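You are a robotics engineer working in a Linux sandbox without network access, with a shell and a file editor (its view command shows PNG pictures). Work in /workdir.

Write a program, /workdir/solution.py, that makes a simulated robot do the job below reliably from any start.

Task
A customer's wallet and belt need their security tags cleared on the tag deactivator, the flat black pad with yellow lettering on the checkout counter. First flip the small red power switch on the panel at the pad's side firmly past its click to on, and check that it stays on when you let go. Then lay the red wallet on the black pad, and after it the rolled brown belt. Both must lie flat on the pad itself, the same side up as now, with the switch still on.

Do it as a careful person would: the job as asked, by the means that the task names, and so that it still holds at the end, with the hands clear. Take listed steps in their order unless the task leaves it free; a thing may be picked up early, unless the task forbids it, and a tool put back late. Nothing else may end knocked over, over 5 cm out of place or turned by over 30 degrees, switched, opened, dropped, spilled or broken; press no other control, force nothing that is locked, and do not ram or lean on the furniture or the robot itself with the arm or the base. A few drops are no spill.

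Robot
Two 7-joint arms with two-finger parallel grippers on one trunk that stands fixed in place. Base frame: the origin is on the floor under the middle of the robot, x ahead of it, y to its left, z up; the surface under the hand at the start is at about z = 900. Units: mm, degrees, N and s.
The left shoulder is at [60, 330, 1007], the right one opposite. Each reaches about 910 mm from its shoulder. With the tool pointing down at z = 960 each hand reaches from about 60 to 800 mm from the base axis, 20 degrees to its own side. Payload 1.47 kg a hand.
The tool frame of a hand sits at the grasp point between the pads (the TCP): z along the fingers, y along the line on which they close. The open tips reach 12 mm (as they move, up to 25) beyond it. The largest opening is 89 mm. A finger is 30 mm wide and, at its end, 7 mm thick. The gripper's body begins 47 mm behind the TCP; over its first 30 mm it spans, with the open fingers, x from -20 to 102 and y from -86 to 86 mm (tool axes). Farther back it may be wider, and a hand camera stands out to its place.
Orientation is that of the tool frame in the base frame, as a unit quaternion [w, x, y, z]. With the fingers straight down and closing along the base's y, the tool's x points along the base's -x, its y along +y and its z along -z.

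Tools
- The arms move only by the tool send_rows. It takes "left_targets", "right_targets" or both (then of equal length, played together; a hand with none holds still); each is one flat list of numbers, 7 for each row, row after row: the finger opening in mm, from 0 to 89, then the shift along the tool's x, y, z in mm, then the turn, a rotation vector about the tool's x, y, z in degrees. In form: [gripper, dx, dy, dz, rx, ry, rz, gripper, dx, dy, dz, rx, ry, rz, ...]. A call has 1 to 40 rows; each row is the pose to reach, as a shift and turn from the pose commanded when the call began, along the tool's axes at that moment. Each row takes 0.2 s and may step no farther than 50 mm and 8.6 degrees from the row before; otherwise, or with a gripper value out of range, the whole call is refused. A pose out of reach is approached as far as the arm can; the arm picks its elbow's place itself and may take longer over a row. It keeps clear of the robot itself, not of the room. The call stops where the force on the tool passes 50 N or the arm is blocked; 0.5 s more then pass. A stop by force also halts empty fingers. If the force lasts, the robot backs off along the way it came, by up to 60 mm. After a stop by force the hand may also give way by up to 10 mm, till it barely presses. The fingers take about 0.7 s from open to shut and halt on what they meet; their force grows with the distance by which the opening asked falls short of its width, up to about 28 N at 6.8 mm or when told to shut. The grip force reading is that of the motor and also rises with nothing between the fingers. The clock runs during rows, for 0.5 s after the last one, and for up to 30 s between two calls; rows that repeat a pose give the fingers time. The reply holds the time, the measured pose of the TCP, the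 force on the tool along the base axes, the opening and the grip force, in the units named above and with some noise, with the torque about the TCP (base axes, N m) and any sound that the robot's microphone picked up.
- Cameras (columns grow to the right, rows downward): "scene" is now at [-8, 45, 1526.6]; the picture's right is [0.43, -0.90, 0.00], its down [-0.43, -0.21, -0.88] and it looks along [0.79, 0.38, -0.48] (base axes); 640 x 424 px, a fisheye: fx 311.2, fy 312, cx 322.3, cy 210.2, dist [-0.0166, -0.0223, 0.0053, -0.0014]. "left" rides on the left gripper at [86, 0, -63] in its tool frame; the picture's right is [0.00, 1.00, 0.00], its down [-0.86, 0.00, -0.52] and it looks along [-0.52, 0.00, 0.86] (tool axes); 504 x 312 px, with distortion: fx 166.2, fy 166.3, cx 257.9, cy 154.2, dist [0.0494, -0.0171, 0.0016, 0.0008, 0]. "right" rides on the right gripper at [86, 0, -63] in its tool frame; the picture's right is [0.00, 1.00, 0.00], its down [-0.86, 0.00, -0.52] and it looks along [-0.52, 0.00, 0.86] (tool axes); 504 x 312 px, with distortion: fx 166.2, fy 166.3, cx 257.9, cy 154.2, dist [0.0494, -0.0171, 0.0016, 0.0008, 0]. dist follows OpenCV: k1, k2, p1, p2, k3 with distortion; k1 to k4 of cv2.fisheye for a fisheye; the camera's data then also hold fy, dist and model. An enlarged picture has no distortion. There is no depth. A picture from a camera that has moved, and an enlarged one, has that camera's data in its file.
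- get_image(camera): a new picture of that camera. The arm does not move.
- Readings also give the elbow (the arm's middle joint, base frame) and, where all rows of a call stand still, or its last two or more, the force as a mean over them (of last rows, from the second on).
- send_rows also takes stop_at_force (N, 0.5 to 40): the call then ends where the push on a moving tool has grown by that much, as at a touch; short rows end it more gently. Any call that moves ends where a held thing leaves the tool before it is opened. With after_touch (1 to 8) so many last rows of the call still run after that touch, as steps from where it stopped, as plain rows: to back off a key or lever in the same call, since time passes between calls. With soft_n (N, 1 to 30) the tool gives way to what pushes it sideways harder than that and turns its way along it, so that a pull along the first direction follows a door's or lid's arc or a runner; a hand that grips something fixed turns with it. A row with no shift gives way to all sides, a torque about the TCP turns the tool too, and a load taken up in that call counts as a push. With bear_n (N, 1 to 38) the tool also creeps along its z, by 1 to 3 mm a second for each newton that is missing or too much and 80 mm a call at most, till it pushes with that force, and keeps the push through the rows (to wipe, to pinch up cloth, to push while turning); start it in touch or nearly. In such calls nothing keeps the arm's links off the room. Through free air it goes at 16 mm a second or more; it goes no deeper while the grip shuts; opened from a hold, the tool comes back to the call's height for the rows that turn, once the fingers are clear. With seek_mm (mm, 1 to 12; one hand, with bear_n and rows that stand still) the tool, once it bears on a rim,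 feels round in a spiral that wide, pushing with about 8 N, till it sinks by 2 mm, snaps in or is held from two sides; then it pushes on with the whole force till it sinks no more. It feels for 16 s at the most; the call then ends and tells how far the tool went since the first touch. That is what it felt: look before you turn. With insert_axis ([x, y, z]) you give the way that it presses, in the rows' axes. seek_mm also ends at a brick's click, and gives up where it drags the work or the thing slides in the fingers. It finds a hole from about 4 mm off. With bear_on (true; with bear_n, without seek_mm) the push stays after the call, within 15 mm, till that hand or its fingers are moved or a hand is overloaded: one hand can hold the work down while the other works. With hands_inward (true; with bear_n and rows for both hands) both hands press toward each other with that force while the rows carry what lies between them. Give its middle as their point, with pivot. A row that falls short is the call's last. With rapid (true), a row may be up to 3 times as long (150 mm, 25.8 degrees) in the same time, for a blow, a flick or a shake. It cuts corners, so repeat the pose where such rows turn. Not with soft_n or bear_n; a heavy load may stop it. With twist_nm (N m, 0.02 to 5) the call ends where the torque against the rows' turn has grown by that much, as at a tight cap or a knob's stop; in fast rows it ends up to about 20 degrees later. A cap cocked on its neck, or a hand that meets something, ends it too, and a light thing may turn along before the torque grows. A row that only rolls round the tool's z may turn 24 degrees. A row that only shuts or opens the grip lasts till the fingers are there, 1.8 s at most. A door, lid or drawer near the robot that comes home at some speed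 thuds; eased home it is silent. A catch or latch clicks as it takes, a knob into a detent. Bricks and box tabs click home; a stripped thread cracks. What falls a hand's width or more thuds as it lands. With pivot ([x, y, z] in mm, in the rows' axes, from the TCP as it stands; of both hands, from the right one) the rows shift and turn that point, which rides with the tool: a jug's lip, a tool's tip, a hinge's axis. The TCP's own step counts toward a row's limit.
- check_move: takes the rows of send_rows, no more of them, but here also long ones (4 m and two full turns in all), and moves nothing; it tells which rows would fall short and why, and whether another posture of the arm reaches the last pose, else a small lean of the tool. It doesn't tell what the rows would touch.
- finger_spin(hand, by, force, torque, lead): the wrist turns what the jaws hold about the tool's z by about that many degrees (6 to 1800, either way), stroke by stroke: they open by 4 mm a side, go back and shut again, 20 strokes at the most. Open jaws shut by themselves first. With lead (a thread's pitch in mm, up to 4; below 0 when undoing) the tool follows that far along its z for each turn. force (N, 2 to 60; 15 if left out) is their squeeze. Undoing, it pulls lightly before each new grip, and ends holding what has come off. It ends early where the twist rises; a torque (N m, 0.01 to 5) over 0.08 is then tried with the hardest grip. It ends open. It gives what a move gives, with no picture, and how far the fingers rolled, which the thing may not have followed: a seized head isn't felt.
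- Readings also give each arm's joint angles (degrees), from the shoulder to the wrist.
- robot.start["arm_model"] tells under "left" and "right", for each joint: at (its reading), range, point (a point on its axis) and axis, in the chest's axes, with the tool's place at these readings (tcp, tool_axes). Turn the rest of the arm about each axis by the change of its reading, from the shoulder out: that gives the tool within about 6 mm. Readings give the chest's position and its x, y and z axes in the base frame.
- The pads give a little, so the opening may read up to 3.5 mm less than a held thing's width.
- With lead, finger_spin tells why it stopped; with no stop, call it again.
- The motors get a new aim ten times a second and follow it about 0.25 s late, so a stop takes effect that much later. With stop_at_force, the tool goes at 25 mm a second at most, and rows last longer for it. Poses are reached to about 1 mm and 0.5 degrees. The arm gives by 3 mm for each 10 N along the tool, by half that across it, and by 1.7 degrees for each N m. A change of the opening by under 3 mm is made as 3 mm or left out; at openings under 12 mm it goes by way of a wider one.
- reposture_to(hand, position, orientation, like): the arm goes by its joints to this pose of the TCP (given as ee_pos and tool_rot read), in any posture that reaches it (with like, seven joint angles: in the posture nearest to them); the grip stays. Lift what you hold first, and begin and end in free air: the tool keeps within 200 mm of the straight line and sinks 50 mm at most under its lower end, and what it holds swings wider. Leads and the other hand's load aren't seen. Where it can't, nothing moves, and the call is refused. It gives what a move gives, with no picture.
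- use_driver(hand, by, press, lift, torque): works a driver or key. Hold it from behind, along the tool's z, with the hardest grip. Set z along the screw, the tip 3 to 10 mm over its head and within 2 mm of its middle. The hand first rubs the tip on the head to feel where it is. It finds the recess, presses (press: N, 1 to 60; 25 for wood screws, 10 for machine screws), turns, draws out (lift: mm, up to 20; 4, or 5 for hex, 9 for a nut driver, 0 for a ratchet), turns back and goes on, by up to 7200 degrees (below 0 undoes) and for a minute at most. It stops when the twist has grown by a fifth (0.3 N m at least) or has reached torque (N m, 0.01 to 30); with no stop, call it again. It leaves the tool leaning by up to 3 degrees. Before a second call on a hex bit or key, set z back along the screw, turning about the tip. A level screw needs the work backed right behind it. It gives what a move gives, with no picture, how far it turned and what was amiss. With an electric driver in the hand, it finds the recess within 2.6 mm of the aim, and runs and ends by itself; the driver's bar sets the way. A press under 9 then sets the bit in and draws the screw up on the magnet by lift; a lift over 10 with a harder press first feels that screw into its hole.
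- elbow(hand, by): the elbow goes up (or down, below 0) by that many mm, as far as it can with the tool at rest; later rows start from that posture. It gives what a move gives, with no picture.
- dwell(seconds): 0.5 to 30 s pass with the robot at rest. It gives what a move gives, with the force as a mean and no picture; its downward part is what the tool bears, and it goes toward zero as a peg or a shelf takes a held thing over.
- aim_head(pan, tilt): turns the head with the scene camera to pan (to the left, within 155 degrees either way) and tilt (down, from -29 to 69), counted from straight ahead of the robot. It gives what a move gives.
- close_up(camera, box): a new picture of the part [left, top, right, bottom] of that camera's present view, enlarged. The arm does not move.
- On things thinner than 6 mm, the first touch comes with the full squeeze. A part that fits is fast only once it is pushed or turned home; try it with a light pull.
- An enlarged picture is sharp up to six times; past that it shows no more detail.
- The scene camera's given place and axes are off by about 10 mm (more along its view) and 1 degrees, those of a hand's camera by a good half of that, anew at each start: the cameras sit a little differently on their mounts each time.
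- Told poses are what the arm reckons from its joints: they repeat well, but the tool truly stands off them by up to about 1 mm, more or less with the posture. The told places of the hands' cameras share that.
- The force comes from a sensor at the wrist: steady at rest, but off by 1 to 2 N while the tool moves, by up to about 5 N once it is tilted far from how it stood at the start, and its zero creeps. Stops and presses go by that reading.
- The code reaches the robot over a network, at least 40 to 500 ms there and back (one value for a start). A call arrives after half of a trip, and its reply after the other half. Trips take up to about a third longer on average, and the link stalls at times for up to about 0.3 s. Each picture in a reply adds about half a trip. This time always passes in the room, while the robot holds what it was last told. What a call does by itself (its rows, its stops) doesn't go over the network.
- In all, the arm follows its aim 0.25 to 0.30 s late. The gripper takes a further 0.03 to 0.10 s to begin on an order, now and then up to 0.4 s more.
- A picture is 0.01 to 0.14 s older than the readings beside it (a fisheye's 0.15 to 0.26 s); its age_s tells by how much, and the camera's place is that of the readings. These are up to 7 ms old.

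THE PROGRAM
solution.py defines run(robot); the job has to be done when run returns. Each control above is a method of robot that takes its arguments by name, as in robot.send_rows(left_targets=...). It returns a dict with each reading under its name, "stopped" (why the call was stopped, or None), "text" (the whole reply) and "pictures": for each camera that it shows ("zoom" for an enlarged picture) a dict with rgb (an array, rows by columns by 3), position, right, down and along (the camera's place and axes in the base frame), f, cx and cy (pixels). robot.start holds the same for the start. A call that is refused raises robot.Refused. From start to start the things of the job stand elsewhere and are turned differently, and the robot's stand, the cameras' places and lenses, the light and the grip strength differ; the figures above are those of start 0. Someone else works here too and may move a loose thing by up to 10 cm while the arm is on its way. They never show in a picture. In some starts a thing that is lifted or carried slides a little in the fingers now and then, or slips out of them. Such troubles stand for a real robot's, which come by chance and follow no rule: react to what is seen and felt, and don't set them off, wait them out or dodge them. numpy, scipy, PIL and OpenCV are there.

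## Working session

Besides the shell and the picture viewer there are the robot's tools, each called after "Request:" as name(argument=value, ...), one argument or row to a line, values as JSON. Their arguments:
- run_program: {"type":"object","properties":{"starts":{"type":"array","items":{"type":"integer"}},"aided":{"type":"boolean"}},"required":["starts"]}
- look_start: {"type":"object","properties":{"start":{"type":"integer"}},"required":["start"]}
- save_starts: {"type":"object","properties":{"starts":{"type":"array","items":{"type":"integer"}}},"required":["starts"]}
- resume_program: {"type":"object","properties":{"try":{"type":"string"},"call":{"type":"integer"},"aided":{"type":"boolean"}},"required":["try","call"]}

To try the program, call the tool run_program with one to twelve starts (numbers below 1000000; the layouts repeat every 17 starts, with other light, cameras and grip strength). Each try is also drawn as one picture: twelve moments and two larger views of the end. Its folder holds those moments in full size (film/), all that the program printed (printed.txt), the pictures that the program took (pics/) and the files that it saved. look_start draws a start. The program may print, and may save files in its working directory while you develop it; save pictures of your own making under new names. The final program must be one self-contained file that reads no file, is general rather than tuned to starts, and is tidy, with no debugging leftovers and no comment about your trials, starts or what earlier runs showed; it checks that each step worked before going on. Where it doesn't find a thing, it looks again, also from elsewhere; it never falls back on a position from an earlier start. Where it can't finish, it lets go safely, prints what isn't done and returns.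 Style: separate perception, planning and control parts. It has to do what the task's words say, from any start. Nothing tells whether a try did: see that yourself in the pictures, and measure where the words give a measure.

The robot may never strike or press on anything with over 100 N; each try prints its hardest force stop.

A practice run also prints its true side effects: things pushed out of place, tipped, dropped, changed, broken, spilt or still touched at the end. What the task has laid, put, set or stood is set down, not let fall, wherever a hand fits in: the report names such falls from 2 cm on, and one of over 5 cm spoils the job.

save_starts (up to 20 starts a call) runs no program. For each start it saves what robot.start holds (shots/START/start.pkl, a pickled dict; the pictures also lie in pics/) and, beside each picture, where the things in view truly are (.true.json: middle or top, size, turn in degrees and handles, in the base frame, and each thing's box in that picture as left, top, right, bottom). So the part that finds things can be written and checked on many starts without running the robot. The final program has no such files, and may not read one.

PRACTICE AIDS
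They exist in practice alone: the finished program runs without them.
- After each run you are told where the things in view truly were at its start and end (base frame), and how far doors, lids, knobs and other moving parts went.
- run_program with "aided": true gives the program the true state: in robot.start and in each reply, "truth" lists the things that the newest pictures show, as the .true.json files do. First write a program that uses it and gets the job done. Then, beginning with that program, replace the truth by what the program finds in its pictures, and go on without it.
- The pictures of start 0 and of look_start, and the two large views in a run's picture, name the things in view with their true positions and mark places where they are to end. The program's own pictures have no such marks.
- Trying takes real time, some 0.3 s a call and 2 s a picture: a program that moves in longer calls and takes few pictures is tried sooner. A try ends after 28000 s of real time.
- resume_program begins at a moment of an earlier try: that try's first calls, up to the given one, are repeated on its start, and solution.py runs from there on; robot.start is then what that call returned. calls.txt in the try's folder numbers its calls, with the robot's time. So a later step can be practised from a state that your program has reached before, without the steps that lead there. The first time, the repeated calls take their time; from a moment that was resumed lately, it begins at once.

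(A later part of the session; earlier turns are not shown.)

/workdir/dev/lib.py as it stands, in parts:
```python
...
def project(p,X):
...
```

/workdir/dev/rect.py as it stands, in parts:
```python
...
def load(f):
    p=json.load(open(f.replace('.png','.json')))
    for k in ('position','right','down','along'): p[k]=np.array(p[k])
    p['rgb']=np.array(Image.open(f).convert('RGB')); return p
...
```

Request:
run_program(
  starts=[2,4,7,8,10,15],
  aided=true,
)

```text
start 2: the program ran to its end; ended at 59 s after 41 calls; force stops 0; side effects: none; picture: runs/012_start2/film.png
truly, at the start (base frame, mm): tag deactivator power switch middle [754.0, -95.0, 964.0], turned to -25.0 degrees (shut -25.0, open 25.0); tagged wallet middle [356.0, 222.0, 909.0], turned 73.0 degrees; tag deactivator pad top [810.0, 80.0, 922.0], turned -90.0 degrees; tagged belt middle [354.0, 69.0, 917.0], turned -133.0 degrees; cash register clear key middle [567.0, -610.0, 1057.0], slid to -0.0 (shut 0.0, open 5.0); cash register drawer middle [474.0, -700.0, 931.0], slid to 0.0 (shut 0.0, open 260.0); cash register cash key middle [567.0, -790.0, 1057.0], slid to -0.0 (shut 0.0, open 5.0); priced polish tin middle [568.0, 220.0, 912.0], turned -90.0 degrees
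truly, at the end (base frame, mm): tag deactivator power switch middle [754.0, -95.0, 964.0], turned to -25.0 degrees (shut -25.0, open 25.0); tagged wallet middle [356.0, 222.0, 909.0], turned 73.0 degrees; tag deactivator pad top [810.0, 80.0, 922.0], turned -90.0 degrees; tagged belt middle [354.0, 69.0, 917.0], turned -133.0 degrees; priced polish tin middle [568.0, 220.0, 912.0], turned -90.0 degrees
truly, parts that move: tag deactivator power switch turns from -25 (shut) to 25 (open) degrees: -25 at the start, -25 to -25 on the way, -25 at the end; cash register clear key slides from 0 (shut) to 5 (open) mm: -0 at the start, -0 to -0 on the way, -0 at the end; cash register drawer slides from 0 (shut) to 260 (open) mm: 0 at the start, 0 to 0 on the way, 0 at the end; cash register cash key slides from 0 (shut) to 5 (open) mm: -0 at the start, -0 to -0 on the way, -0 at the end
.2] t 7.6
right to [ 520.   80. 1040.] at [ 300.3 -330.8 1199.9] F [0.1, -0.2, 0.0] open 50.1 0.2 None [-138.0, -79.1, 16.1, 99.1, 39.3, 154.2, 175.2] t 9.7
right to [ 610.   50. 1060.] at [ 300.3 -330.8 1199.9] F [0.1, -0.2, 0.1] open 88.8 0.1 None [-138.0, -79.1, 16.1, 99.1, 39.3, 154.2, 175.2] t 11.6
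right to [ 560.   80. 1100.] at [ 300.3 -330.8 1199.9] F [0.2, -0.2, 0.0] open 88.8 0.0 None [-138.0, -79.1, 16.1, 99.1, 39.3, 154.2, 175.2] t 13.0
right to [ 510.   80. 1150.] at [ 300.3 -330.8 1199.9] F [0.0, -0.1, 0.1] open 88.8 0.1 None [-138.0, -79.1, 16.1, 99.1, 39.3, 154.2, 175.2] t 14.3
right to [ 610.  140. 1030.] at [ 300.3 -330.8 1199.9] F [0.0, -0.2, 0.0] open 88.8 0.1 None [-138.0, -79.1, 16.1, 99.1, 39.3, 154.2, 175.2] t 15.6
right to [ 550.   80. 1070.] at [ 540.6   64.6 1075.7] F [0.7, -0.6, 0.0] open 88.8 0.0 None [-129.5, -65.0, 57.0, 20.1, 108.5, 127.8, 133.8] t 21.1
right to [ 680.   80. 1050.] at [ 543.8   64.4 1074.7] F [0.5, -0.2, -0.2] open 88.8 0.0 None [-128.2, -66.0, 55.4, 21.9, 107.8, 127.5, 129.2] t 22.6
right to [ 300.2 -330.7 1200.1] at [ 298.6 -331.2 1198.9] F [0.2, 0.1, -0.1] open 88.8 0.1 None [-88.9, -60.0, 29.0, 106.8, 31.1, 125.6, -54.1] t 26.5
left to [ 520.   80. 1040.] at [ 520.4   80.8 1039.5] F [-0.2, 0.4, 0.1] open 88.8 0.0 None [27.2, -6.6, 5.5, 120.1, -17.9, 46.4, 42.9] t 30.2
left to [ 520.   80. 1040.] at [ 520.5   80.8 1039.6] F [-0.1, 0.4, -0.1] open 50.1 0.0 None [27.2, -6.6, 5.5, 120.0, -17.9, 46.4, 42.9] t 33.1
left to [ 610.   50. 1060.] at [ 611.1   50.9 1059.7] F [-0.2, 0.1, -0.5] open 88.8 0.0 None [31.5, 27.2, 4.4, 68.0, -22.3, 83.8, 87.8] t 36.5
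left to [ 560.   80. 1100.] at [ 560.3   80.8 1099.9] F [0.4, -0.4, -0.4] open 88.8 0.1 None [30.8, 25.8, -1.1, 59.9, -7.4, 100.8, 129.0] t 39.9
left to [ 510.   80. 1150.] at [ 510.5   81.3 1149.7] F [-0.3, 0.4, 0.0] open 88.8 0.1 None [32.8, -11.8, 2.3, 109.5, -19.4, 58.5, 42.1] t 44.4
left to [ 610.  140. 1030.] at [ 611.   141.5 1030.2] F [-0.5, 0.3, 0.5] open 88.8 0.1 None [32.9, 3.5, -19.1, 112.0, 27.3, 42.8, -52.4] t 47.7
left to [ 550.   80. 1070.] at [ 550.9   81.  1070.2] F [0.4, -0.3, 0.0] open 88.8 0.1 None [39.8, 13.8, -17.6, 83.8, 8.8, 81.8, -78.1] t 51.1
left to [ 680.   80. 1050.] at [ 681.3   81.5 1050.5] F [-0.4, 0.7, -0.1] open 88.8 0.1 None [52.7, 20.4, -33.0, 91.7, -1.5, 43.2, 24.9] t 55.7
left to [ 300.3  352.6 1199.9] at [ 299.8  352.2 1199.7] F [-0.1, -0.5, 0.2] open 88.8 0.1 None [47.1, -46.1, -23.1, 109.8, -18.3, 112.3, 23.4] t 59.0

start 4: the program ran to its end; ended at 65 s after 41 calls; force stops 0; side effects: none; picture: runs/012_start4/film.png
truly, at the start (base frame, mm): tagged wallet middle [393.0, 166.0, 909.0], turned -124.0 degrees; tag deactivator pad top [760.0, 30.0, 922.0], turned -90.0 degrees; tagged belt middle [586.0, -107.0, 917.0], turned -50.0 degrees; priced polish tin middle [550.0, 104.0, 912.0], turned -90.0 degrees
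truly, at the end (base frame, mm): tag deactivator power switch middle [704.0, -145.0, 964.0], turned to -25.0 degrees (shut -25.0, open 25.0); tagged wallet middle [393.0, 166.0, 909.0], turned -124.0 degrees; tag deactivator pad top [760.0, 30.0, 922.0], turned -90.0 degrees; tagged belt middle [586.0, -107.0, 917.0], turned -50.0 degrees
truly, parts that move: cash register clear key slides from 0 (shut) to 5 (open) mm: -0 at the start, -0 to -0 on the way, -0 at the end; tag deactivator power switch turns from -25 (shut) to 25 (open) degrees: -25 at the start, -25 to -25 on the way, -25 at the end
.5, 58.7] t 10.8
right to [ 470.   30. 1040.] at [ 469.9   30.2 1040.1] F [-0.1, -0.1, 0.2] open 50.0 0.0 None [-14.3, 0.2, 61.9, 111.3, -23.0, 53.5, 58.7] t 12.9
right to [ 560.    0. 1060.] at [ 5.6020e+02 -5.0000e-01  1.0599e+03] F [0.1, -0.3, 0.0] open 88.8 0.1 None [-24.0, 16.9, 63.1, 97.4, -12.2, 55.4, -9.2] t 15.8
right to [ 510.   30. 1100.] at [ 509.8   30.  1100.2] F [0.2, -0.2, 0.1] open 88.8 0.1 None [-10.8, 30.1, 66.8, 74.2, -20.1, 86.1, -48.5] t 18.7
right to [ 460.   30. 1150.] at [ 459.3   30.1 1150. ] F [0.3, 0.1, 0.3] open 88.8 0.1 None [-39.8, -27.1, 72.8, 100.9, 9.6, 62.3, 34.2] t 22.8
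right to [ 560.   90. 1030.] at [ 559.7   90.4 1029.7] F [0.2, 0.2, -0.2] open 88.8 0.1 None [-104.1, -59.4, 109.7, 45.5, 25.1, 93.9, 79.6] t 25.7
right to [ 500.   30. 1070.] at [ 499.7   30.1 1070. ] F [0.3, 0.1, -0.1] open 88.8 0.1 None [-96.7, -44.5, 101.4, 66.1, 39.8, 101.8, 117.3] t 28.6
right to [ 630.   30. 1050.] at [ 629.7   30.2 1050.2] F [0.0, 0.1, 0.2] open 88.8 0.1 None [-94.7, -37.4, 113.3, 85.7, 24.0, 51.1, 21.3] t 32.7
right to [ 300 -350 1200] at [ 299.9 -350.3 1199.7] F [0.0, -0.2, -0.2] open 88.8 0.0 None [-31.0, -40.0, 12.9, 110.4, 8.8, 108.4, -18.4] t 35.9
left to [ 470.   30. 1040.] at [ 470.5   30.1 1040.2] F [0.4, 0.0, 0.3] open 88.8 0.1 None [2.5, -10.5, 37.1, 121.2, -12.6, 48.3, 47.0] t 39.4
left to [ 470.   30. 1040.] at [ 470.5   30.  1040.3] F [0.3, 0.0, -0.1] open 50.0 0.0 None [2.5, -10.5, 37.1, 121.2, -12.7, 48.3, 47.0] t 41.5
left to [ 560.    0. 1060.] at [5.6020e+02 1.0000e-01 1.0605e+03] F [0.0, -0.1, -0.2] open 88.8 0.1 None [16.9, 28.6, 36.3, 69.9, -36.2, 90.2, 101.3] t 44.4
left to [ 510.   30. 1100.] at [ 510.    30.5 1100. ] F [-0.2, -0.2, 0.0] open 88.8 0.2 None [16.1, 23.8, 30.3, 65.5, -17.8, 101.5, 142.8] t 47.3
left to [ 460.   30. 1150.] at [ 460.6   30.8 1150.1] F [0.3, -0.2, 0.0] open 88.8 0.0 None [13.0, -14.5, 27.7, 109.9, -14.4, 60.9, 46.0] t 51.4
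left to [ 560.   90. 1030.] at [ 560.2   90.2 1030.8] F [0.2, 0.1, 0.5] open 88.8 0.1 None [20.7, -3.0, 1.2, 120.0, 23.0, 38.1, -43.1] t 54.3
left to [ 500.   30. 1070.] at [ 500.3   30.4 1070.5] F [0.0, 0.3, -0.1] open 88.8 0.0 None [25.9, 9.1, 6.9, 89.5, 3.8, 79.5, -67.8] t 57.2
left to [ 630.   30. 1050.] at [ 630.7   30.2 1050.1] F [0.1, 0.2, 0.1] open 88.8 0.0 None [34.1, 13.8, -2.7, 96.2, -20.5, 45.6, 42.9] t 61.3
left to [ 300  380 1200] at [ 300.1  380.2 1199.5] F [0.0, 0.2, -0.2] open 88.8 0.0 None [23.3, -40.7, -17.3, 109.8, -11.6, 109.1, 6.0] t 65.2

start 7: the program ran to its end; ended at 68 s after 41 calls; force stops 0; side effects: none; picture: runs/012_start7/film.png
truly, at the start (base frame, mm): tag deactivator power switch middle [704.0, -145.0, 964.0], turned to -25.0 degrees (shut -25.0, open 25.0); tagged wallet middle [465.0, -70.0, 909.0], turned 133.0 degrees; tag deactivator pad top [760.0, 30.0, 922.0], turned -90.0 degrees; tagged belt middle [313.0, -63.0, 917.0], turned -7.0 degrees; priced polish tin middle [513.0, 170.0, 912.0], turned -90.0 degrees
truly, at the end (base frame, mm): tag deactivator power switch middle [704.0, -145.0, 964.0], turned to -25.0 degrees (shut -25.0, open 25.0); tagged wallet middle [465.0, -70.0, 909.0], turned 133.0 degrees; tag deactivator pad top [760.0, 30.0, 922.0], turned -90.0 degrees; tagged belt middle [313.0, -63.0, 917.0], turned -7.0 degrees; priced polish tin middle [513.0, 170.0, 912.0], turned -90.0 degrees
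truly, parts that move: tag deactivator power switch turns from -25 (shut) to 25 (open) degrees: -25 at the start, -25 to -25 on the way, -25 at the end; cash register clear key slides from 0 (shut) to 5 (open) mm: -0 at the start, -0 to -0 on the way, -0 at the end
0] t 11.5
right to [ 470.   30. 1040.] at [ 469.8   30.5 1039.8] F [-0.3, -0.7, -0.3] open 49.9 0.1 None [10.8, 0.1, 36.8, 111.3, -22.7, 53.4, 59.0] t 14.0
right to [ 560.    0. 1060.] at [5.6010e+02 3.0000e-01 1.0598e+03] F [-0.3, 0.1, -0.2] open 88.8 0.2 None [2.1, 10.2, 32.0, 97.5, 0.9, 54.7, -17.6] t 17.1
right to [ 510.   30. 1100.] at [ 509.8   30.1 1099.7] F [-0.1, -0.1, -0.1] open 88.8 0.0 None [5.7, 20.3, 38.5, 75.1, -4.1, 83.4, -57.7] t 20.1
right to [ 460.   30. 1150.] at [ 460.2   30.2 1150.4] F [-0.3, -0.7, -0.3] open 88.8 0.0 None [4.7, -5.6, 43.4, 100.4, -20.3, 64.3, 54.3] t 24.4
right to [ 560.   90. 1030.] at [ 560.2   90.3 1029.5] F [-0.1, -0.7, -0.2] open 88.8 0.0 None [38.2, 48.8, 32.6, 43.1, -52.7, 102.0, 106.1] t 27.5
right to [ 500.   30. 1070.] at [ 499.9   30.1 1070.1] F [0.1, -0.3, -0.1] open 88.8 0.0 None [12.0, 28.4, 42.9, 68.1, -21.3, 94.6, 151.0] t 30.6
right to [ 630.   30. 1050.] at [ 629.4   30.5 1050.2] F [-0.4, -0.8, -0.3] open 88.8 0.0 None [-1.8, 30.1, 53.0, 83.4, -50.9, 61.8, 61.7] t 34.8
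right to [ 300 -350 1200] at [ 299.9 -350.  1200.3] F [0.1, -0.1, 0.3] open 88.8 0.0 None [-24.7, -39.0, 9.9, 110.3, 6.7, 108.2, -15.2] t 38.2
left to [ 470.   30. 1040.] at [ 469.4   29.7 1039.9] F [0.0, -0.3, -0.2] open 88.8 0.1 None [-24.5, -18.5, 60.6, 121.4, 1.4, 47.6, 37.0] t 41.6
left to [ 470.   30. 1040.] at [ 469.4   29.6 1040. ] F [0.2, 0.2, -0.4] open 49.9 0.0 None [-24.5, -18.5, 60.7, 121.4, 1.3, 47.6, 37.0] t 44.1
left to [ 560.    0. 1060.] at [ 5.5980e+02 -1.0000e-01  1.0598e+03] F [-0.1, 0.2, -0.3] open 88.8 0.0 None [-97.9, -39.8, 113.4, 71.1, 17.0, 84.4, 72.6] t 47.2
left to [ 510.   30. 1100.] at [ 510.1   30.5 1099.8] F [-0.1, 0.2, -0.2] open 88.8 0.1 None [-101.1, -38.5, 106.4, 64.5, 28.1, 104.6, 115.3] t 50.3
left to [ 460.   30. 1150.] at [ 459.8   29.8 1149.6] F [0.1, 0.1, -0.5] open 88.8 0.0 None [-16.9, -22.9, 50.7, 110.5, 0.7, 59.1, 35.3] t 54.5
left to [ 560.   90. 1030.] at [ 559.5   90.  1030. ] F [0.1, 0.1, -0.2] open 88.8 0.1 None [-2.9, -3.3, 24.4, 119.9, 24.5, 38.7, -44.3] t 57.6
left to [ 500.   30. 1070.] at [ 500.3   30.4 1070.1] F [-0.2, 0.2, -0.1] open 88.8 0.1 None [5.2, 10.3, 30.3, 89.6, -0.7, 79.4, -64.7] t 60.7
left to [ 630.   30. 1050.] at [ 629.6   29.9 1049.7] F [0.1, 0.2, -0.3] open 88.8 0.0 None [17.2, 14.4, 16.8, 95.6, -27.4, 47.7, 47.1] t 64.9
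left to [ 300  380 1200] at [ 299.6  379.8 1199.2] F [-0.1, 0.2, -0.5] open 88.8 0.1 None [4.9, -38.3, -8.6, 110.4, -5.3, 107.3, -3.5] t 68.2

start 8: the program ran to its end; ended at 70 s after 41 calls; force stops 0; side effects: none; picture: runs/012_start8/film.png
truly, at the start (base frame, mm): tag deactivator power switch middle [704.0, -45.0, 964.0], turned to -25.0 degrees (shut -25.0, open 25.0); tagged wallet middle [410.0, 224.0, 909.0], turned 15.0 degrees; tag deactivator pad top [760.0, 130.0, 922.0], turned -90.0 degrees; tagged belt middle [453.0, 33.0, 917.0], turned -153.0 degrees; priced polish tin middle [550.0, 224.0, 912.0], turned -90.0 degrees
truly, at the end (base frame, mm): tag deactivator power switch middle [704.0, -45.0, 964.0], turned to -25.0 degrees (shut -25.0, open 25.0); tagged wallet middle [410.0, 224.0, 909.0], turned 15.0 degrees; tag deactivator pad top [760.0, 130.0, 922.0], turned -90.0 degrees; tagged belt middle [453.0, 33.0, 917.0], turned -153.0 degrees; cash register clear key middle [517.0, -560.0, 1057.0], slid to -0.0 (shut 0.0, open 5.0); priced polish tin middle [550.0, 224.0, 912.0], turned -90.0 degrees; cash register drawer middle [424.0, -650.0, 931.0], slid to 0.0 (shut 0.0, open 260.0)
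truly, parts that move: tag deactivator power switch turns from -25 (shut) to 25 (open) degrees: -25 at the start, -25 to -25 on the way, -25 at the end; cash register clear key slides from 0 (shut) to 5 (open) mm: -0 at the start, -0 to -0 on the way, -0 at the end; cash register drawer slides from 0 (shut) to 260 (open) mm: 0 at the start, 0 to 0 on the way, 0 at the end
.1 None [18.4, 20.6, 44.7, 90.0, -39.5, 66.4, 73.4] t 12.3
right to [ 470.  130. 1040.] at [ 470.   130.2 1040.1] F [0.2, 0.2, 0.1] open 50.0 0.1 None [18.4, 20.6, 44.7, 90.0, -39.5, 66.4, 73.4] t 15.2
right to [ 560.  100. 1060.] at [ 560.3  100.  1060. ] F [0.3, 0.5, -0.3] open 88.8 0.1 None [0.0, 30.3, 54.5, 80.2, -26.0, 61.8, 4.7] t 18.6
right to [ 510.  130. 1100.] at [ 509.8  130.4 1100.3] F [0.1, 0.2, 0.3] open 88.8 0.1 None [19.1, 44.7, 56.6, 44.9, -30.5, 96.0, -42.6] t 21.9
right to [ 460.  130. 1150.] at [ 459.9  129.9 1150.1] F [0.0, 0.2, 0.2] open 88.8 0.0 None [22.5, 17.5, 45.1, 77.6, -40.3, 78.3, 69.1] t 26.5
right to [ 560.  190. 1030.] at [ 520.1  166.9 1076.3] F [-0.2, 0.0, 0.3] open 88.8 0.1 None [53.5, 56.6, 27.9, 20.3, -54.9, 104.6, 85.3] t 29.7
right to [ 500.  130. 1070.] at [ 518.9  166.2 1077.4] F [-0.1, 0.1, 0.6] open 88.8 0.0 None [53.7, 56.9, 28.0, 19.4, -54.9, 105.1, 85.8] t 31.8
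right to [ 630.  130. 1050.] at [ 630.8  128.6 1050.3] F [-0.1, 0.3, 0.2] open 88.8 0.0 None [25.7, 41.8, 35.2, 57.9, -48.6, 69.9, 60.4] t 34.6
right to [ 300 -350 1200] at [ 299.  -350.2 1201. ] F [-0.6, 0.6, 0.2] open 88.8 0.0 None [-9.0, -38.3, 2.1, 110.5, 1.4, 107.4, -6.9] t 38.7
left to [ 470.  130. 1040.] at [ 469.7  130.2 1039.3] F [-0.1, 0.4, 0.1] open 88.8 0.0 None [9.8, -21.3, 18.7, 133.2, -6.8, 45.2, 32.4] t 41.9
left to [ 470.  130. 1040.] at [ 469.8  130.2 1039.3] F [-0.1, 0.5, 0.1] open 50.0 0.1 None [9.8, -21.3, 18.7, 133.2, -6.8, 45.3, 32.4] t 44.8
left to [ 560.  100. 1060.] at [ 560.1  100.6 1060. ] F [0.0, 0.4, -0.2] open 88.8 0.1 None [6.3, 12.3, 30.3, 90.6, -26.8, 78.3, 91.4] t 48.1
left to [ 510.  130. 1100.] at [ 510.2  130.3 1100.2] F [0.1, 0.0, -0.3] open 88.8 0.1 None [6.1, 9.7, 24.9, 83.4, -11.8, 94.4, 130.6] t 51.4
left to [ 460.  130. 1150.] at [ 460.6  130.2 1149.8] F [-0.1, 0.6, 0.0] open 88.8 0.1 None [16.4, -25.9, 13.4, 121.5, -10.3, 58.0, 33.3] t 56.0
left to [ 560.  190. 1030.] at [ 559.9  190.  1030.1] F [-0.1, 0.2, 0.0] open 88.8 0.1 None [33.6, -8.8, -22.7, 124.7, 23.3, 41.7, -54.0] t 59.3
left to [ 500.  130. 1070.] at [ 500.   130.8 1069.7] F [-0.1, -0.1, -0.3] open 88.8 0.0 None [38.7, -0.2, -16.7, 100.6, 4.9, 78.7, -78.7] t 62.6
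left to [ 630.  130. 1050.] at [ 630.1  129.7 1050.1] F [0.0, 0.5, 0.1] open 88.8 0.0 None [36.7, 4.9, -15.1, 108.6, -15.2, 39.4, 31.2] t 67.1
left to [ 300  380 1200] at [ 298.8  380.2 1200. ] F [-0.2, 0.4, -0.1] open 88.8 0.0 None [31.1, -42.9, -20.3, 109.8, -14.6, 110.1, 10.5] t 70.2

start 10: the program ran to its end; ended at 65 s after 41 calls; force stops 0; side effects: none; picture: runs/012_start10/film.png
truly, at the start (base frame, mm): tag deactivator power switch middle [704.0, -195.0, 964.0], turned to -25.0 degrees (shut -25.0, open 25.0); tagged wallet middle [388.0, -45.0, 909.0], turned -38.0 degrees; tag deactivator pad top [760.0, -20.0, 922.0], turned -90.0 degrees; tagged belt middle [564.0, -45.0, 917.0], turned 107.0 degrees; priced polish tin middle [490.0, 120.0, 912.0], turned -90.0 degrees
truly, at the end (base frame, mm): tag deactivator power switch middle [704.0, -195.0, 964.0], turned to -25.0 degrees (shut -25.0, open 25.0); tagged wallet middle [388.0, -45.0, 909.0], turned -38.0 degrees; tag deactivator pad top [760.0, -20.0, 922.0], turned -90.0 degrees; tagged belt middle [564.0, -45.0, 917.0], turned 107.0 degrees; priced polish tin middle [490.0, 120.0, 912.0], turned -90.0 degrees
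truly, parts that move: tag deactivator power switch turns from -25 (shut) to 25 (open) degrees: -25 at the start, -25 to -25 on the way, -25 at the end; cash register clear key slides from 0 (shut) to 5 (open) mm: -0 at the start, -0 to -0 on the way, -0 at the end
-8.4, 32.5, 119.8, -15.4, 49.2, 49.8] t 10.6
right to [ 470.  -20. 1040.] at [ 469.6  -20.2 1040. ] F [-0.1, -0.3, -0.1] open 50.2 0.0 None [8.7, -8.4, 32.5, 119.8, -15.4, 49.2, 49.7] t 12.9
right to [ 560.  -50. 1060.] at [ 560.   -50.2 1060. ] F [-0.2, -0.4, -0.1] open 88.8 0.1 None [6.8, 4.0, 20.5, 103.5, 7.6, 54.2, -26.5] t 15.8
right to [ 510.  -20. 1100.] at [ 510.3  -20.5 1099.9] F [-0.2, -0.2, -0.2] open 88.8 0.1 None [8.7, 12.0, 25.3, 83.0, 4.2, 82.2, -67.0] t 18.7
right to [ 460.  -20. 1150.] at [ 460.6  -20.3 1149.8] F [0.0, -0.4, 0.1] open 88.8 0.0 None [2.3, -14.9, 37.9, 108.7, -11.8, 60.5, 44.8] t 22.9
right to [ 560.   40. 1030.] at [ 560.2   39.9 1030.1] F [0.0, -0.4, 0.0] open 88.8 0.1 None [24.6, 37.4, 39.0, 64.6, -50.8, 95.2, 109.4] t 25.8
right to [ 500.  -20. 1070.] at [ 500.   -20.2 1070.1] F [-0.2, 0.0, 0.2] open 88.8 0.0 None [2.9, 20.0, 43.4, 79.2, -16.6, 90.2, 145.7] t 28.7
right to [ 630.  -20. 1050.] at [ 630.1  -20.4 1049.7] F [-0.4, -0.1, 0.3] open 88.8 0.1 None [-11.4, 23.4, 54.5, 92.2, -45.5, 55.9, 57.4] t 32.9
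right to [ 300 -350 1200] at [ 299.3 -349.5 1200. ] F [-0.3, 0.2, 0.0] open 88.8 0.0 None [-26.0, -39.7, 10.5, 110.8, 7.1, 107.9, -15.4] t 35.9
left to [ 470.  -20. 1040.] at [ 470.3  -20.2 1040.5] F [0.2, 0.1, -0.3] open 88.8 0.0 None [-31.8, -6.3, 75.8, 113.4, -14.5, 51.1, 52.4] t 39.5
left to [ 470.  -20. 1040.] at [ 470.3  -20.1 1040.5] F [0.1, 0.2, -0.2] open 50.2 0.1 None [-31.8, -6.3, 75.8, 113.4, -14.5, 51.1, 52.4] t 41.7
left to [ 560.  -50. 1060.] at [ 560.3  -49.8 1060.1] F [-0.1, 0.0, -0.1] open 88.8 0.1 None [21.8, 42.1, 47.8, 52.8, -49.1, 100.9, 105.4] t 44.6
left to [ 510.  -20. 1100.] at [ 510.   -20.2 1100.3] F [0.2, -0.2, -0.2] open 88.8 0.0 None [17.9, 38.1, 47.9, 48.7, -32.9, 110.8, 151.1] t 47.5
left to [ 460.  -20. 1150.] at [ 460.   -19.8 1150. ] F [0.0, 0.3, -0.1] open 88.8 0.0 None [-17.1, -12.2, 59.9, 102.4, -11.2, 62.2, 47.7] t 51.7
left to [ 560.   40. 1030.] at [ 559.9   40.3 1030.4] F [0.0, 0.1, 0.0] open 88.8 0.0 None [-7.4, 0.9, 34.8, 116.3, 18.3, 36.3, -35.0] t 54.6
left to [ 500.  -20. 1070.] at [ 500.6  -19.8 1070.1] F [0.2, 0.3, 0.1] open 88.8 0.0 None [4.7, 18.5, 39.9, 81.7, -7.7, 81.1, -56.3] t 57.5
left to [ 630.  -20. 1050.] at [ 629.9  -19.9 1050.2] F [-0.2, 0.1, -0.3] open 88.8 0.1 None [20.9, 20.5, 18.8, 87.2, -30.9, 52.1, 51.7] t 61.7
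left to [ 300  380 1200] at [ 299.7  379.4 1199.2] F [0.3, -0.2, -0.6] open 88.8 0.0 None [5.0, -38.5, -8.5, 110.6, -5.4, 107.1, -3.6] t 64.8

start 15: the program ran to its end; ended at 68 s after 41 calls; force stops 0; side effects: none; picture: runs/012_start15/film.png
truly, at the start (base frame, mm): tagged wallet middle [377.0, 176.0, 909.0], turned 62.0 degrees; tag deactivator pad top [810.0, 30.0, 922.0], turned -90.0 degrees; tagged belt middle [543.0, -90.0, 917.0], turned 99.0 degrees; priced polish tin middle [522.0, 170.0, 912.0], turned -90.0 degrees
truly, at the end (base frame, mm): tag deactivator power switch middle [754.0, -145.0, 964.0], turned to -25.0 degrees (shut -25.0, open 25.0); tagged wallet middle [377.0, 176.0, 909.0], turned 62.0 degrees; tag deactivator pad top [810.0, 30.0, 922.0], turned -90.0 degrees; tagged belt middle [543.0, -90.0, 917.0], turned 99.0 degrees; priced polish tin middle [522.0, 170.0, 912.0], turned -90.0 degrees
truly, parts that move: cash register clear key slides from 0 (shut) to 5 (open) mm: -0 at the start, -0 to -0 on the way, -0 at the end; tag deactivator power switch turns from -25 (shut) to 25 (open) degrees: -25 at the start, -25 to -25 on the way, -25 at the end
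.1] t 11.7
right to [ 520.   30. 1040.] at [ 520.3   30.5 1040.4] F [-0.1, 0.2, 0.2] open 50.1 0.0 None [-10.0, 12.2, 58.6, 102.8, -34.5, 57.1, 62.1] t 14.2
right to [ 610.    0. 1060.] at [6.1040e+02 1.0000e-01 1.0606e+03] F [-0.3, 0.6, 0.3] open 88.8 0.1 None [-20.0, 32.4, 66.6, 84.2, -28.8, 62.7, -3.2] t 17.3
right to [ 560.   30. 1100.] at [ 560.1   29.5 1099.6] F [-0.3, -0.4, 0.3] open 88.8 0.0 None [-2.5, 42.3, 68.3, 57.4, -32.0, 94.1, -48.5] t 20.4
right to [ 510.   30. 1150.] at [ 510.8   29.8 1150.8] F [-0.5, 0.5, -0.1] open 88.8 0.0 None [-16.2, 6.6, 66.7, 92.3, -31.1, 67.2, 57.2] t 24.6
right to [ 610.   90. 1030.] at [ 600.5   82.1 1042.8] F [-0.2, 0.7, 0.1] open 88.8 0.1 None [38.9, 56.6, 38.2, 28.2, -62.1, 104.0, 94.4] t 27.9
right to [ 550.   30. 1070.] at [ 588.1   72.4 1047.6] F [-0.2, 0.0, 0.2] open 88.8 0.1 None [42.6, 58.5, 28.4, 19.3, -51.2, 107.9, 99.6] t 29.9
right to [ 680.   30. 1050.] at [ 679.5   30.5 1050. ] F [-0.2, 0.3, -0.3] open 88.8 0.1 None [7.7, 36.3, 42.1, 70.4, -48.4, 62.5, 55.3] t 33.8
right to [ 300 -350 1200] at [ 299.1 -348.9 1199.1] F [-0.5, 0.5, -0.3] open 88.8 0.1 None [-23.0, -39.3, 9.2, 110.9, 6.2, 107.7, -14.1] t 37.3
left to [ 520.   30. 1040.] at [ 519.8   29.6 1040.1] F [-0.5, -0.1, -0.2] open 88.8 0.1 None [-17.9, -1.7, 55.4, 113.3, -18.1, 49.0, 47.6] t 40.8
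left to [ 520.   30. 1040.] at [ 519.8   29.6 1040.2] F [-0.5, -0.1, -0.2] open 50.1 0.0 None [-17.9, -1.7, 55.4, 113.3, -18.1, 49.0, 47.6] t 43.3
left to [ 610.    0. 1060.] at [ 6.1000e+02 -6.0000e-01  1.0595e+03] F [0.0, 0.0, -0.1] open 88.8 0.0 None [18.4, 41.7, 41.7, 51.5, -46.2, 97.5, 97.8] t 46.4
left to [ 560.   30. 1100.] at [ 559.5   29.7 1100.3] F [0.5, -0.1, 0.1] open 88.8 0.1 None [18.2, 39.3, 37.1, 42.8, -29.4, 110.8, 141.2] t 49.5
left to [ 510.   30. 1150.] at [ 510.1   29.5 1150.2] F [-0.2, -0.3, -0.6] open 88.8 0.2 None [-15.1, -9.4, 51.0, 103.0, -11.9, 59.2, 41.1] t 53.7
left to [ 610.   90. 1030.] at [ 609.6   89.9 1029.8] F [-0.4, 0.0, -0.1] open 88.8 0.0 None [-13.4, 7.0, 34.6, 109.8, 17.2, 39.3, -40.8] t 56.9
left to [ 550.   30. 1070.] at [ 550.6   29.8 1070.3] F [0.0, 0.2, -0.1] open 88.8 0.0 None [0.5, 22.6, 38.8, 76.1, -9.5, 83.9, -62.4] t 59.9
left to [ 680.   30. 1050.] at [ 679.8   30.6 1049.7] F [-0.1, -0.3, -0.1] open 88.8 0.0 None [17.1, 23.4, 15.7, 83.4, -27.4, 50.2, 43.5] t 64.2
left to [ 300  380 1200] at [ 299.   380.3 1199.9] F [0.0, 0.6, 0.4] open 88.8 0.0 None [-0.1, -38.0, -6.2, 110.3, -3.6, 107.2, -6.0] t 67.5
```

```bash
cd /workdir; ls runs/012* | head -20
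```

```text
runs/012_start10:
calls.txt
film
film.png
log.pkl
pics
printed.txt
solution.py

runs/012_start15:
calls.txt
film
film.png
log.pkl
pics
printed.txt
solution.py

runs/012_start2:
calls.txt
```

```bash
cd /workdir; python3 -c "
import pickle
for i in range(17):
    s=pickle.load(open(f'shots/{i}/start.pkl','rb')); print(i,s['left_joint angles'],s['right_joint angles'])
" | sed -n '1,6p'
cat > dev/calib_off.py <<'E'
import sys,glob; sys.path.insert(0,'/workdir/dev')
from lib import *
from scipy.optimize import least_squares
def camR(p): return np.stack([p['right'],p['down'],p['along']],1)
def rays(p,uv):
    K=np.array([[p['f'],0,p['cx']],[0,p.get('fy',p['f']),p['cy']],[0,0,1]])
    n=cv2.undistortPointsIter(np.float64(uv).reshape(-1,1,2),K,np.array(p.get('dist',np.zeros(5)),float),None,None,(3,50,1e-9)).reshape(-1,2)
    v=np.c_[n,np.ones(len(n))]; return v/np.linalg.norm(v,axis=1,keepdims=True)
def feats(p):
    # features in the rectified view, back to pixels
    res=1.5; xs=np.arange(250,950,1/res); ys=np.arange(-400,350,1/res)
    Y,X=np.meshgrid(ys,xs); P=np.stack([X,Y,np.full_like(X,920)],-1)
    uv=project(p,P).astype(np.float32); c=(P-p['position']); 
    ok=(c@p['along']>0.55*np.linalg.norm(c,axis=-1))&(uv[...,0]>4)&(uv[...,0]<500)&(uv[...,1]>4)&(uv[...,1]<175+60*(abs(uv[...,0]-252)<40))&(np.linalg.norm(c,axis=-1)<480)
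    g=cv2.remap(cv2.cvtColor(p['rgb'],cv2.COLOR_RGB2GRAY),uv[...,0],uv[...,1],cv2.INTER_CUBIC)
    k,d=cv2.SIFT_create(contrastThreshold=0.015,enable_precise_upscale=True).detectAndCompute(g,ok.astype(np.uint8))
    k2=[i for i,q in enumerate(k) if q.size<14]
    W=np.array([[xs[0]+k[i].pt[1]/res,ys[0]+k[i].pt[0]/res,920] for i in k2])
    return W,project(p,W),d[k2]
out={}
for run in sorted(glob.glob('runs/012_*')):
    log=pickle.load(open(run+'/log.pkl','rb'))
    for hand in ('left','right'):
        if hand=='right' and run.endswith('t2'): continue
        V=[e['pic'] for e in log if e['tag']=='view' and e['hand']==hand]
        F=[feats(p) for p in V]; M=[]
        for i in range(len(V)):
            for j in range(i):
                if np.linalg.norm(V[i]['position']-V[j]['position'])<20: continue
                for a,b in cv2.BFMatcher().knnMatch(F[i][2],F[j][2],k=2):
                    if a.distance<0.75*b.distance and np.linalg.norm(F[i][0][a.queryIdx]-F[j][0][a.trainIdx])<50:
                        M.append((i,j,rays(V[i],F[i][1][a.queryIdx])[0],rays(V[j],F[j][1][a.trainIdx])[0]))
        I=np.array([m[0] for m in M]);J=np.array([m[1] for m in M]);A=np.array([m[2] for m in M]);B=np.array([m[3] for m in M])
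        Rs=np.array([camR(p) for p in V]);Ps=np.array([p['position'] for p in V])
        def res(x):
            dR=Rot.from_rotvec(np.radians(x[3:])).as_matrix()
            C=Ps+Rs@x[:3]; a=np.einsum('nij,nj->ni',Rs[I]@dR,A); b=np.einsum('nij,nj->ni',Rs[J]@dR,B)
            n=np.cross(a,b); return np.einsum('ni,ni->n',C[I]-C[J],n)/np.linalg.norm(n,axis=1)
        x=np.zeros(6)
        for fs in (4,1.5,0.6): s=least_squares(res,x,loss='cauchy',f_scale=fs); x=s.x
        sd=np.sqrt(np.diag(np.linalg.inv(s.jac.T@s.jac)))*0.6
        print(run[5:],hand,len(M),np.round(x,2),'med',np.round(np.median(abs(res(x))),2),'sd',np.round(sd,2))
        out[run,hand]=x
pickle.dump(out,open('dev/mounts.pkl','wb'))
E
python3 dev/calib_off.py
```

```text
0 [57.8, -15.5, -20.2, 83.3, -5.7, 111.2, -143.8] [54.2, -11.8, -16.7, 82.6, -3.6, 108.6, -143.3]
1 [46.2, -14.0, -4.6, 68.9, -1.4, 125.1, -139.1] [42.4, -12.9, 0.5, 76.2, 0.2, 116.6, -137.0]
2 [81.6, -18.6, -35.9, 83.8, -11.6, 111.0, -137.0] [-38.7, -10.5, -0.6, 91.5, -0.1, 99.0, 140.7]
3 [64.4, -21.1, -23.8, 99.0, -8.5, 100.3, -139.5] [46.4, -17.2, -4.3, 77.4, -1.4, 119.8, -138.3]
4 [63.5, -14.3, -23.6, 86.0, -6.0, 107.1, -141.3] [49.1, -15.7, -6.2, 73.3, -2.0, 122.3, -138.0]
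5 [60.3, -16.9, -21.3, 90.0, -6.3, 105.7, -141.8] [-53.3, -18.3, 5.8, 78.4, 2.2, 119.7, 133.2]
012_start10 left 1337 [ 0.46 -2.39  0.04  0.02  0.19 -0.01] med 0.25 sd [0.12 0.11 0.2  0.02 0.02 0.02]
012_start10 right 1327 [-2.87  0.93 -0.93 -0.02 -0.07 -0.34] med 0.24 sd [0.12 0.12 0.2  0.02 0.02 0.02]
012_start15 left 1342 [-6.11  0.53 -8.76 -0.04 -0.35  0.39] med 0.32 sd [0.16 0.13 0.2  0.02 0.03 0.02]
012_start15 right 1558 [ 6.59 -5.23 -9.89 -0.24 -0.11  0.12] med 0.31 sd [0.21 0.17 0.44 0.03 0.03 0.03]
012_start2 left 1214 [ 4.66  2.86  3.68  0.38 -0.27 -0.2 ] med 0.18 sd [0.17 0.11 0.2  0.02 0.03 0.02]
012_start4 left 1284 [-1.04 -1.77 -2.38  0.01 -0.23 -0.55] med 0.25 sd [0.14 0.12 0.22 0.02 0.02 0.02]
012_start4 right 1575 [-2.410e+00  1.880e+00 -1.301e+01 -1.000e-02  1.200e-01 -1.700e-01] med 0.23 sd [0.12 0.11 0.2  0.02 0.02 0.02]
012_start7 left 1394 [-5.19 -2.19 -6.98 -0.46 -0.25  1.44] med 0.28 sd [0.14 0.11 0.22 0.02 0.02 0.02]
012_start7 right 1180 [-2.99  4.91 -4.4  -0.52 -0.14  0.02] med 0.24 sd [0.16 0.13 0.21 0.02 0.03 0.02]
012_start8 left 1408 [-0.98 -3.45 13.64 -0.04 -0.22  0.36] med 0.21 sd [0.12 0.11 0.2  0.02 0.02 0.02]
012_start8 right 950 [  1.49   6.   -11.6   -0.31   0.11   0.16] med 0.24 sd [0.24 0.26 1.   0.04 0.04 0.03]
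```

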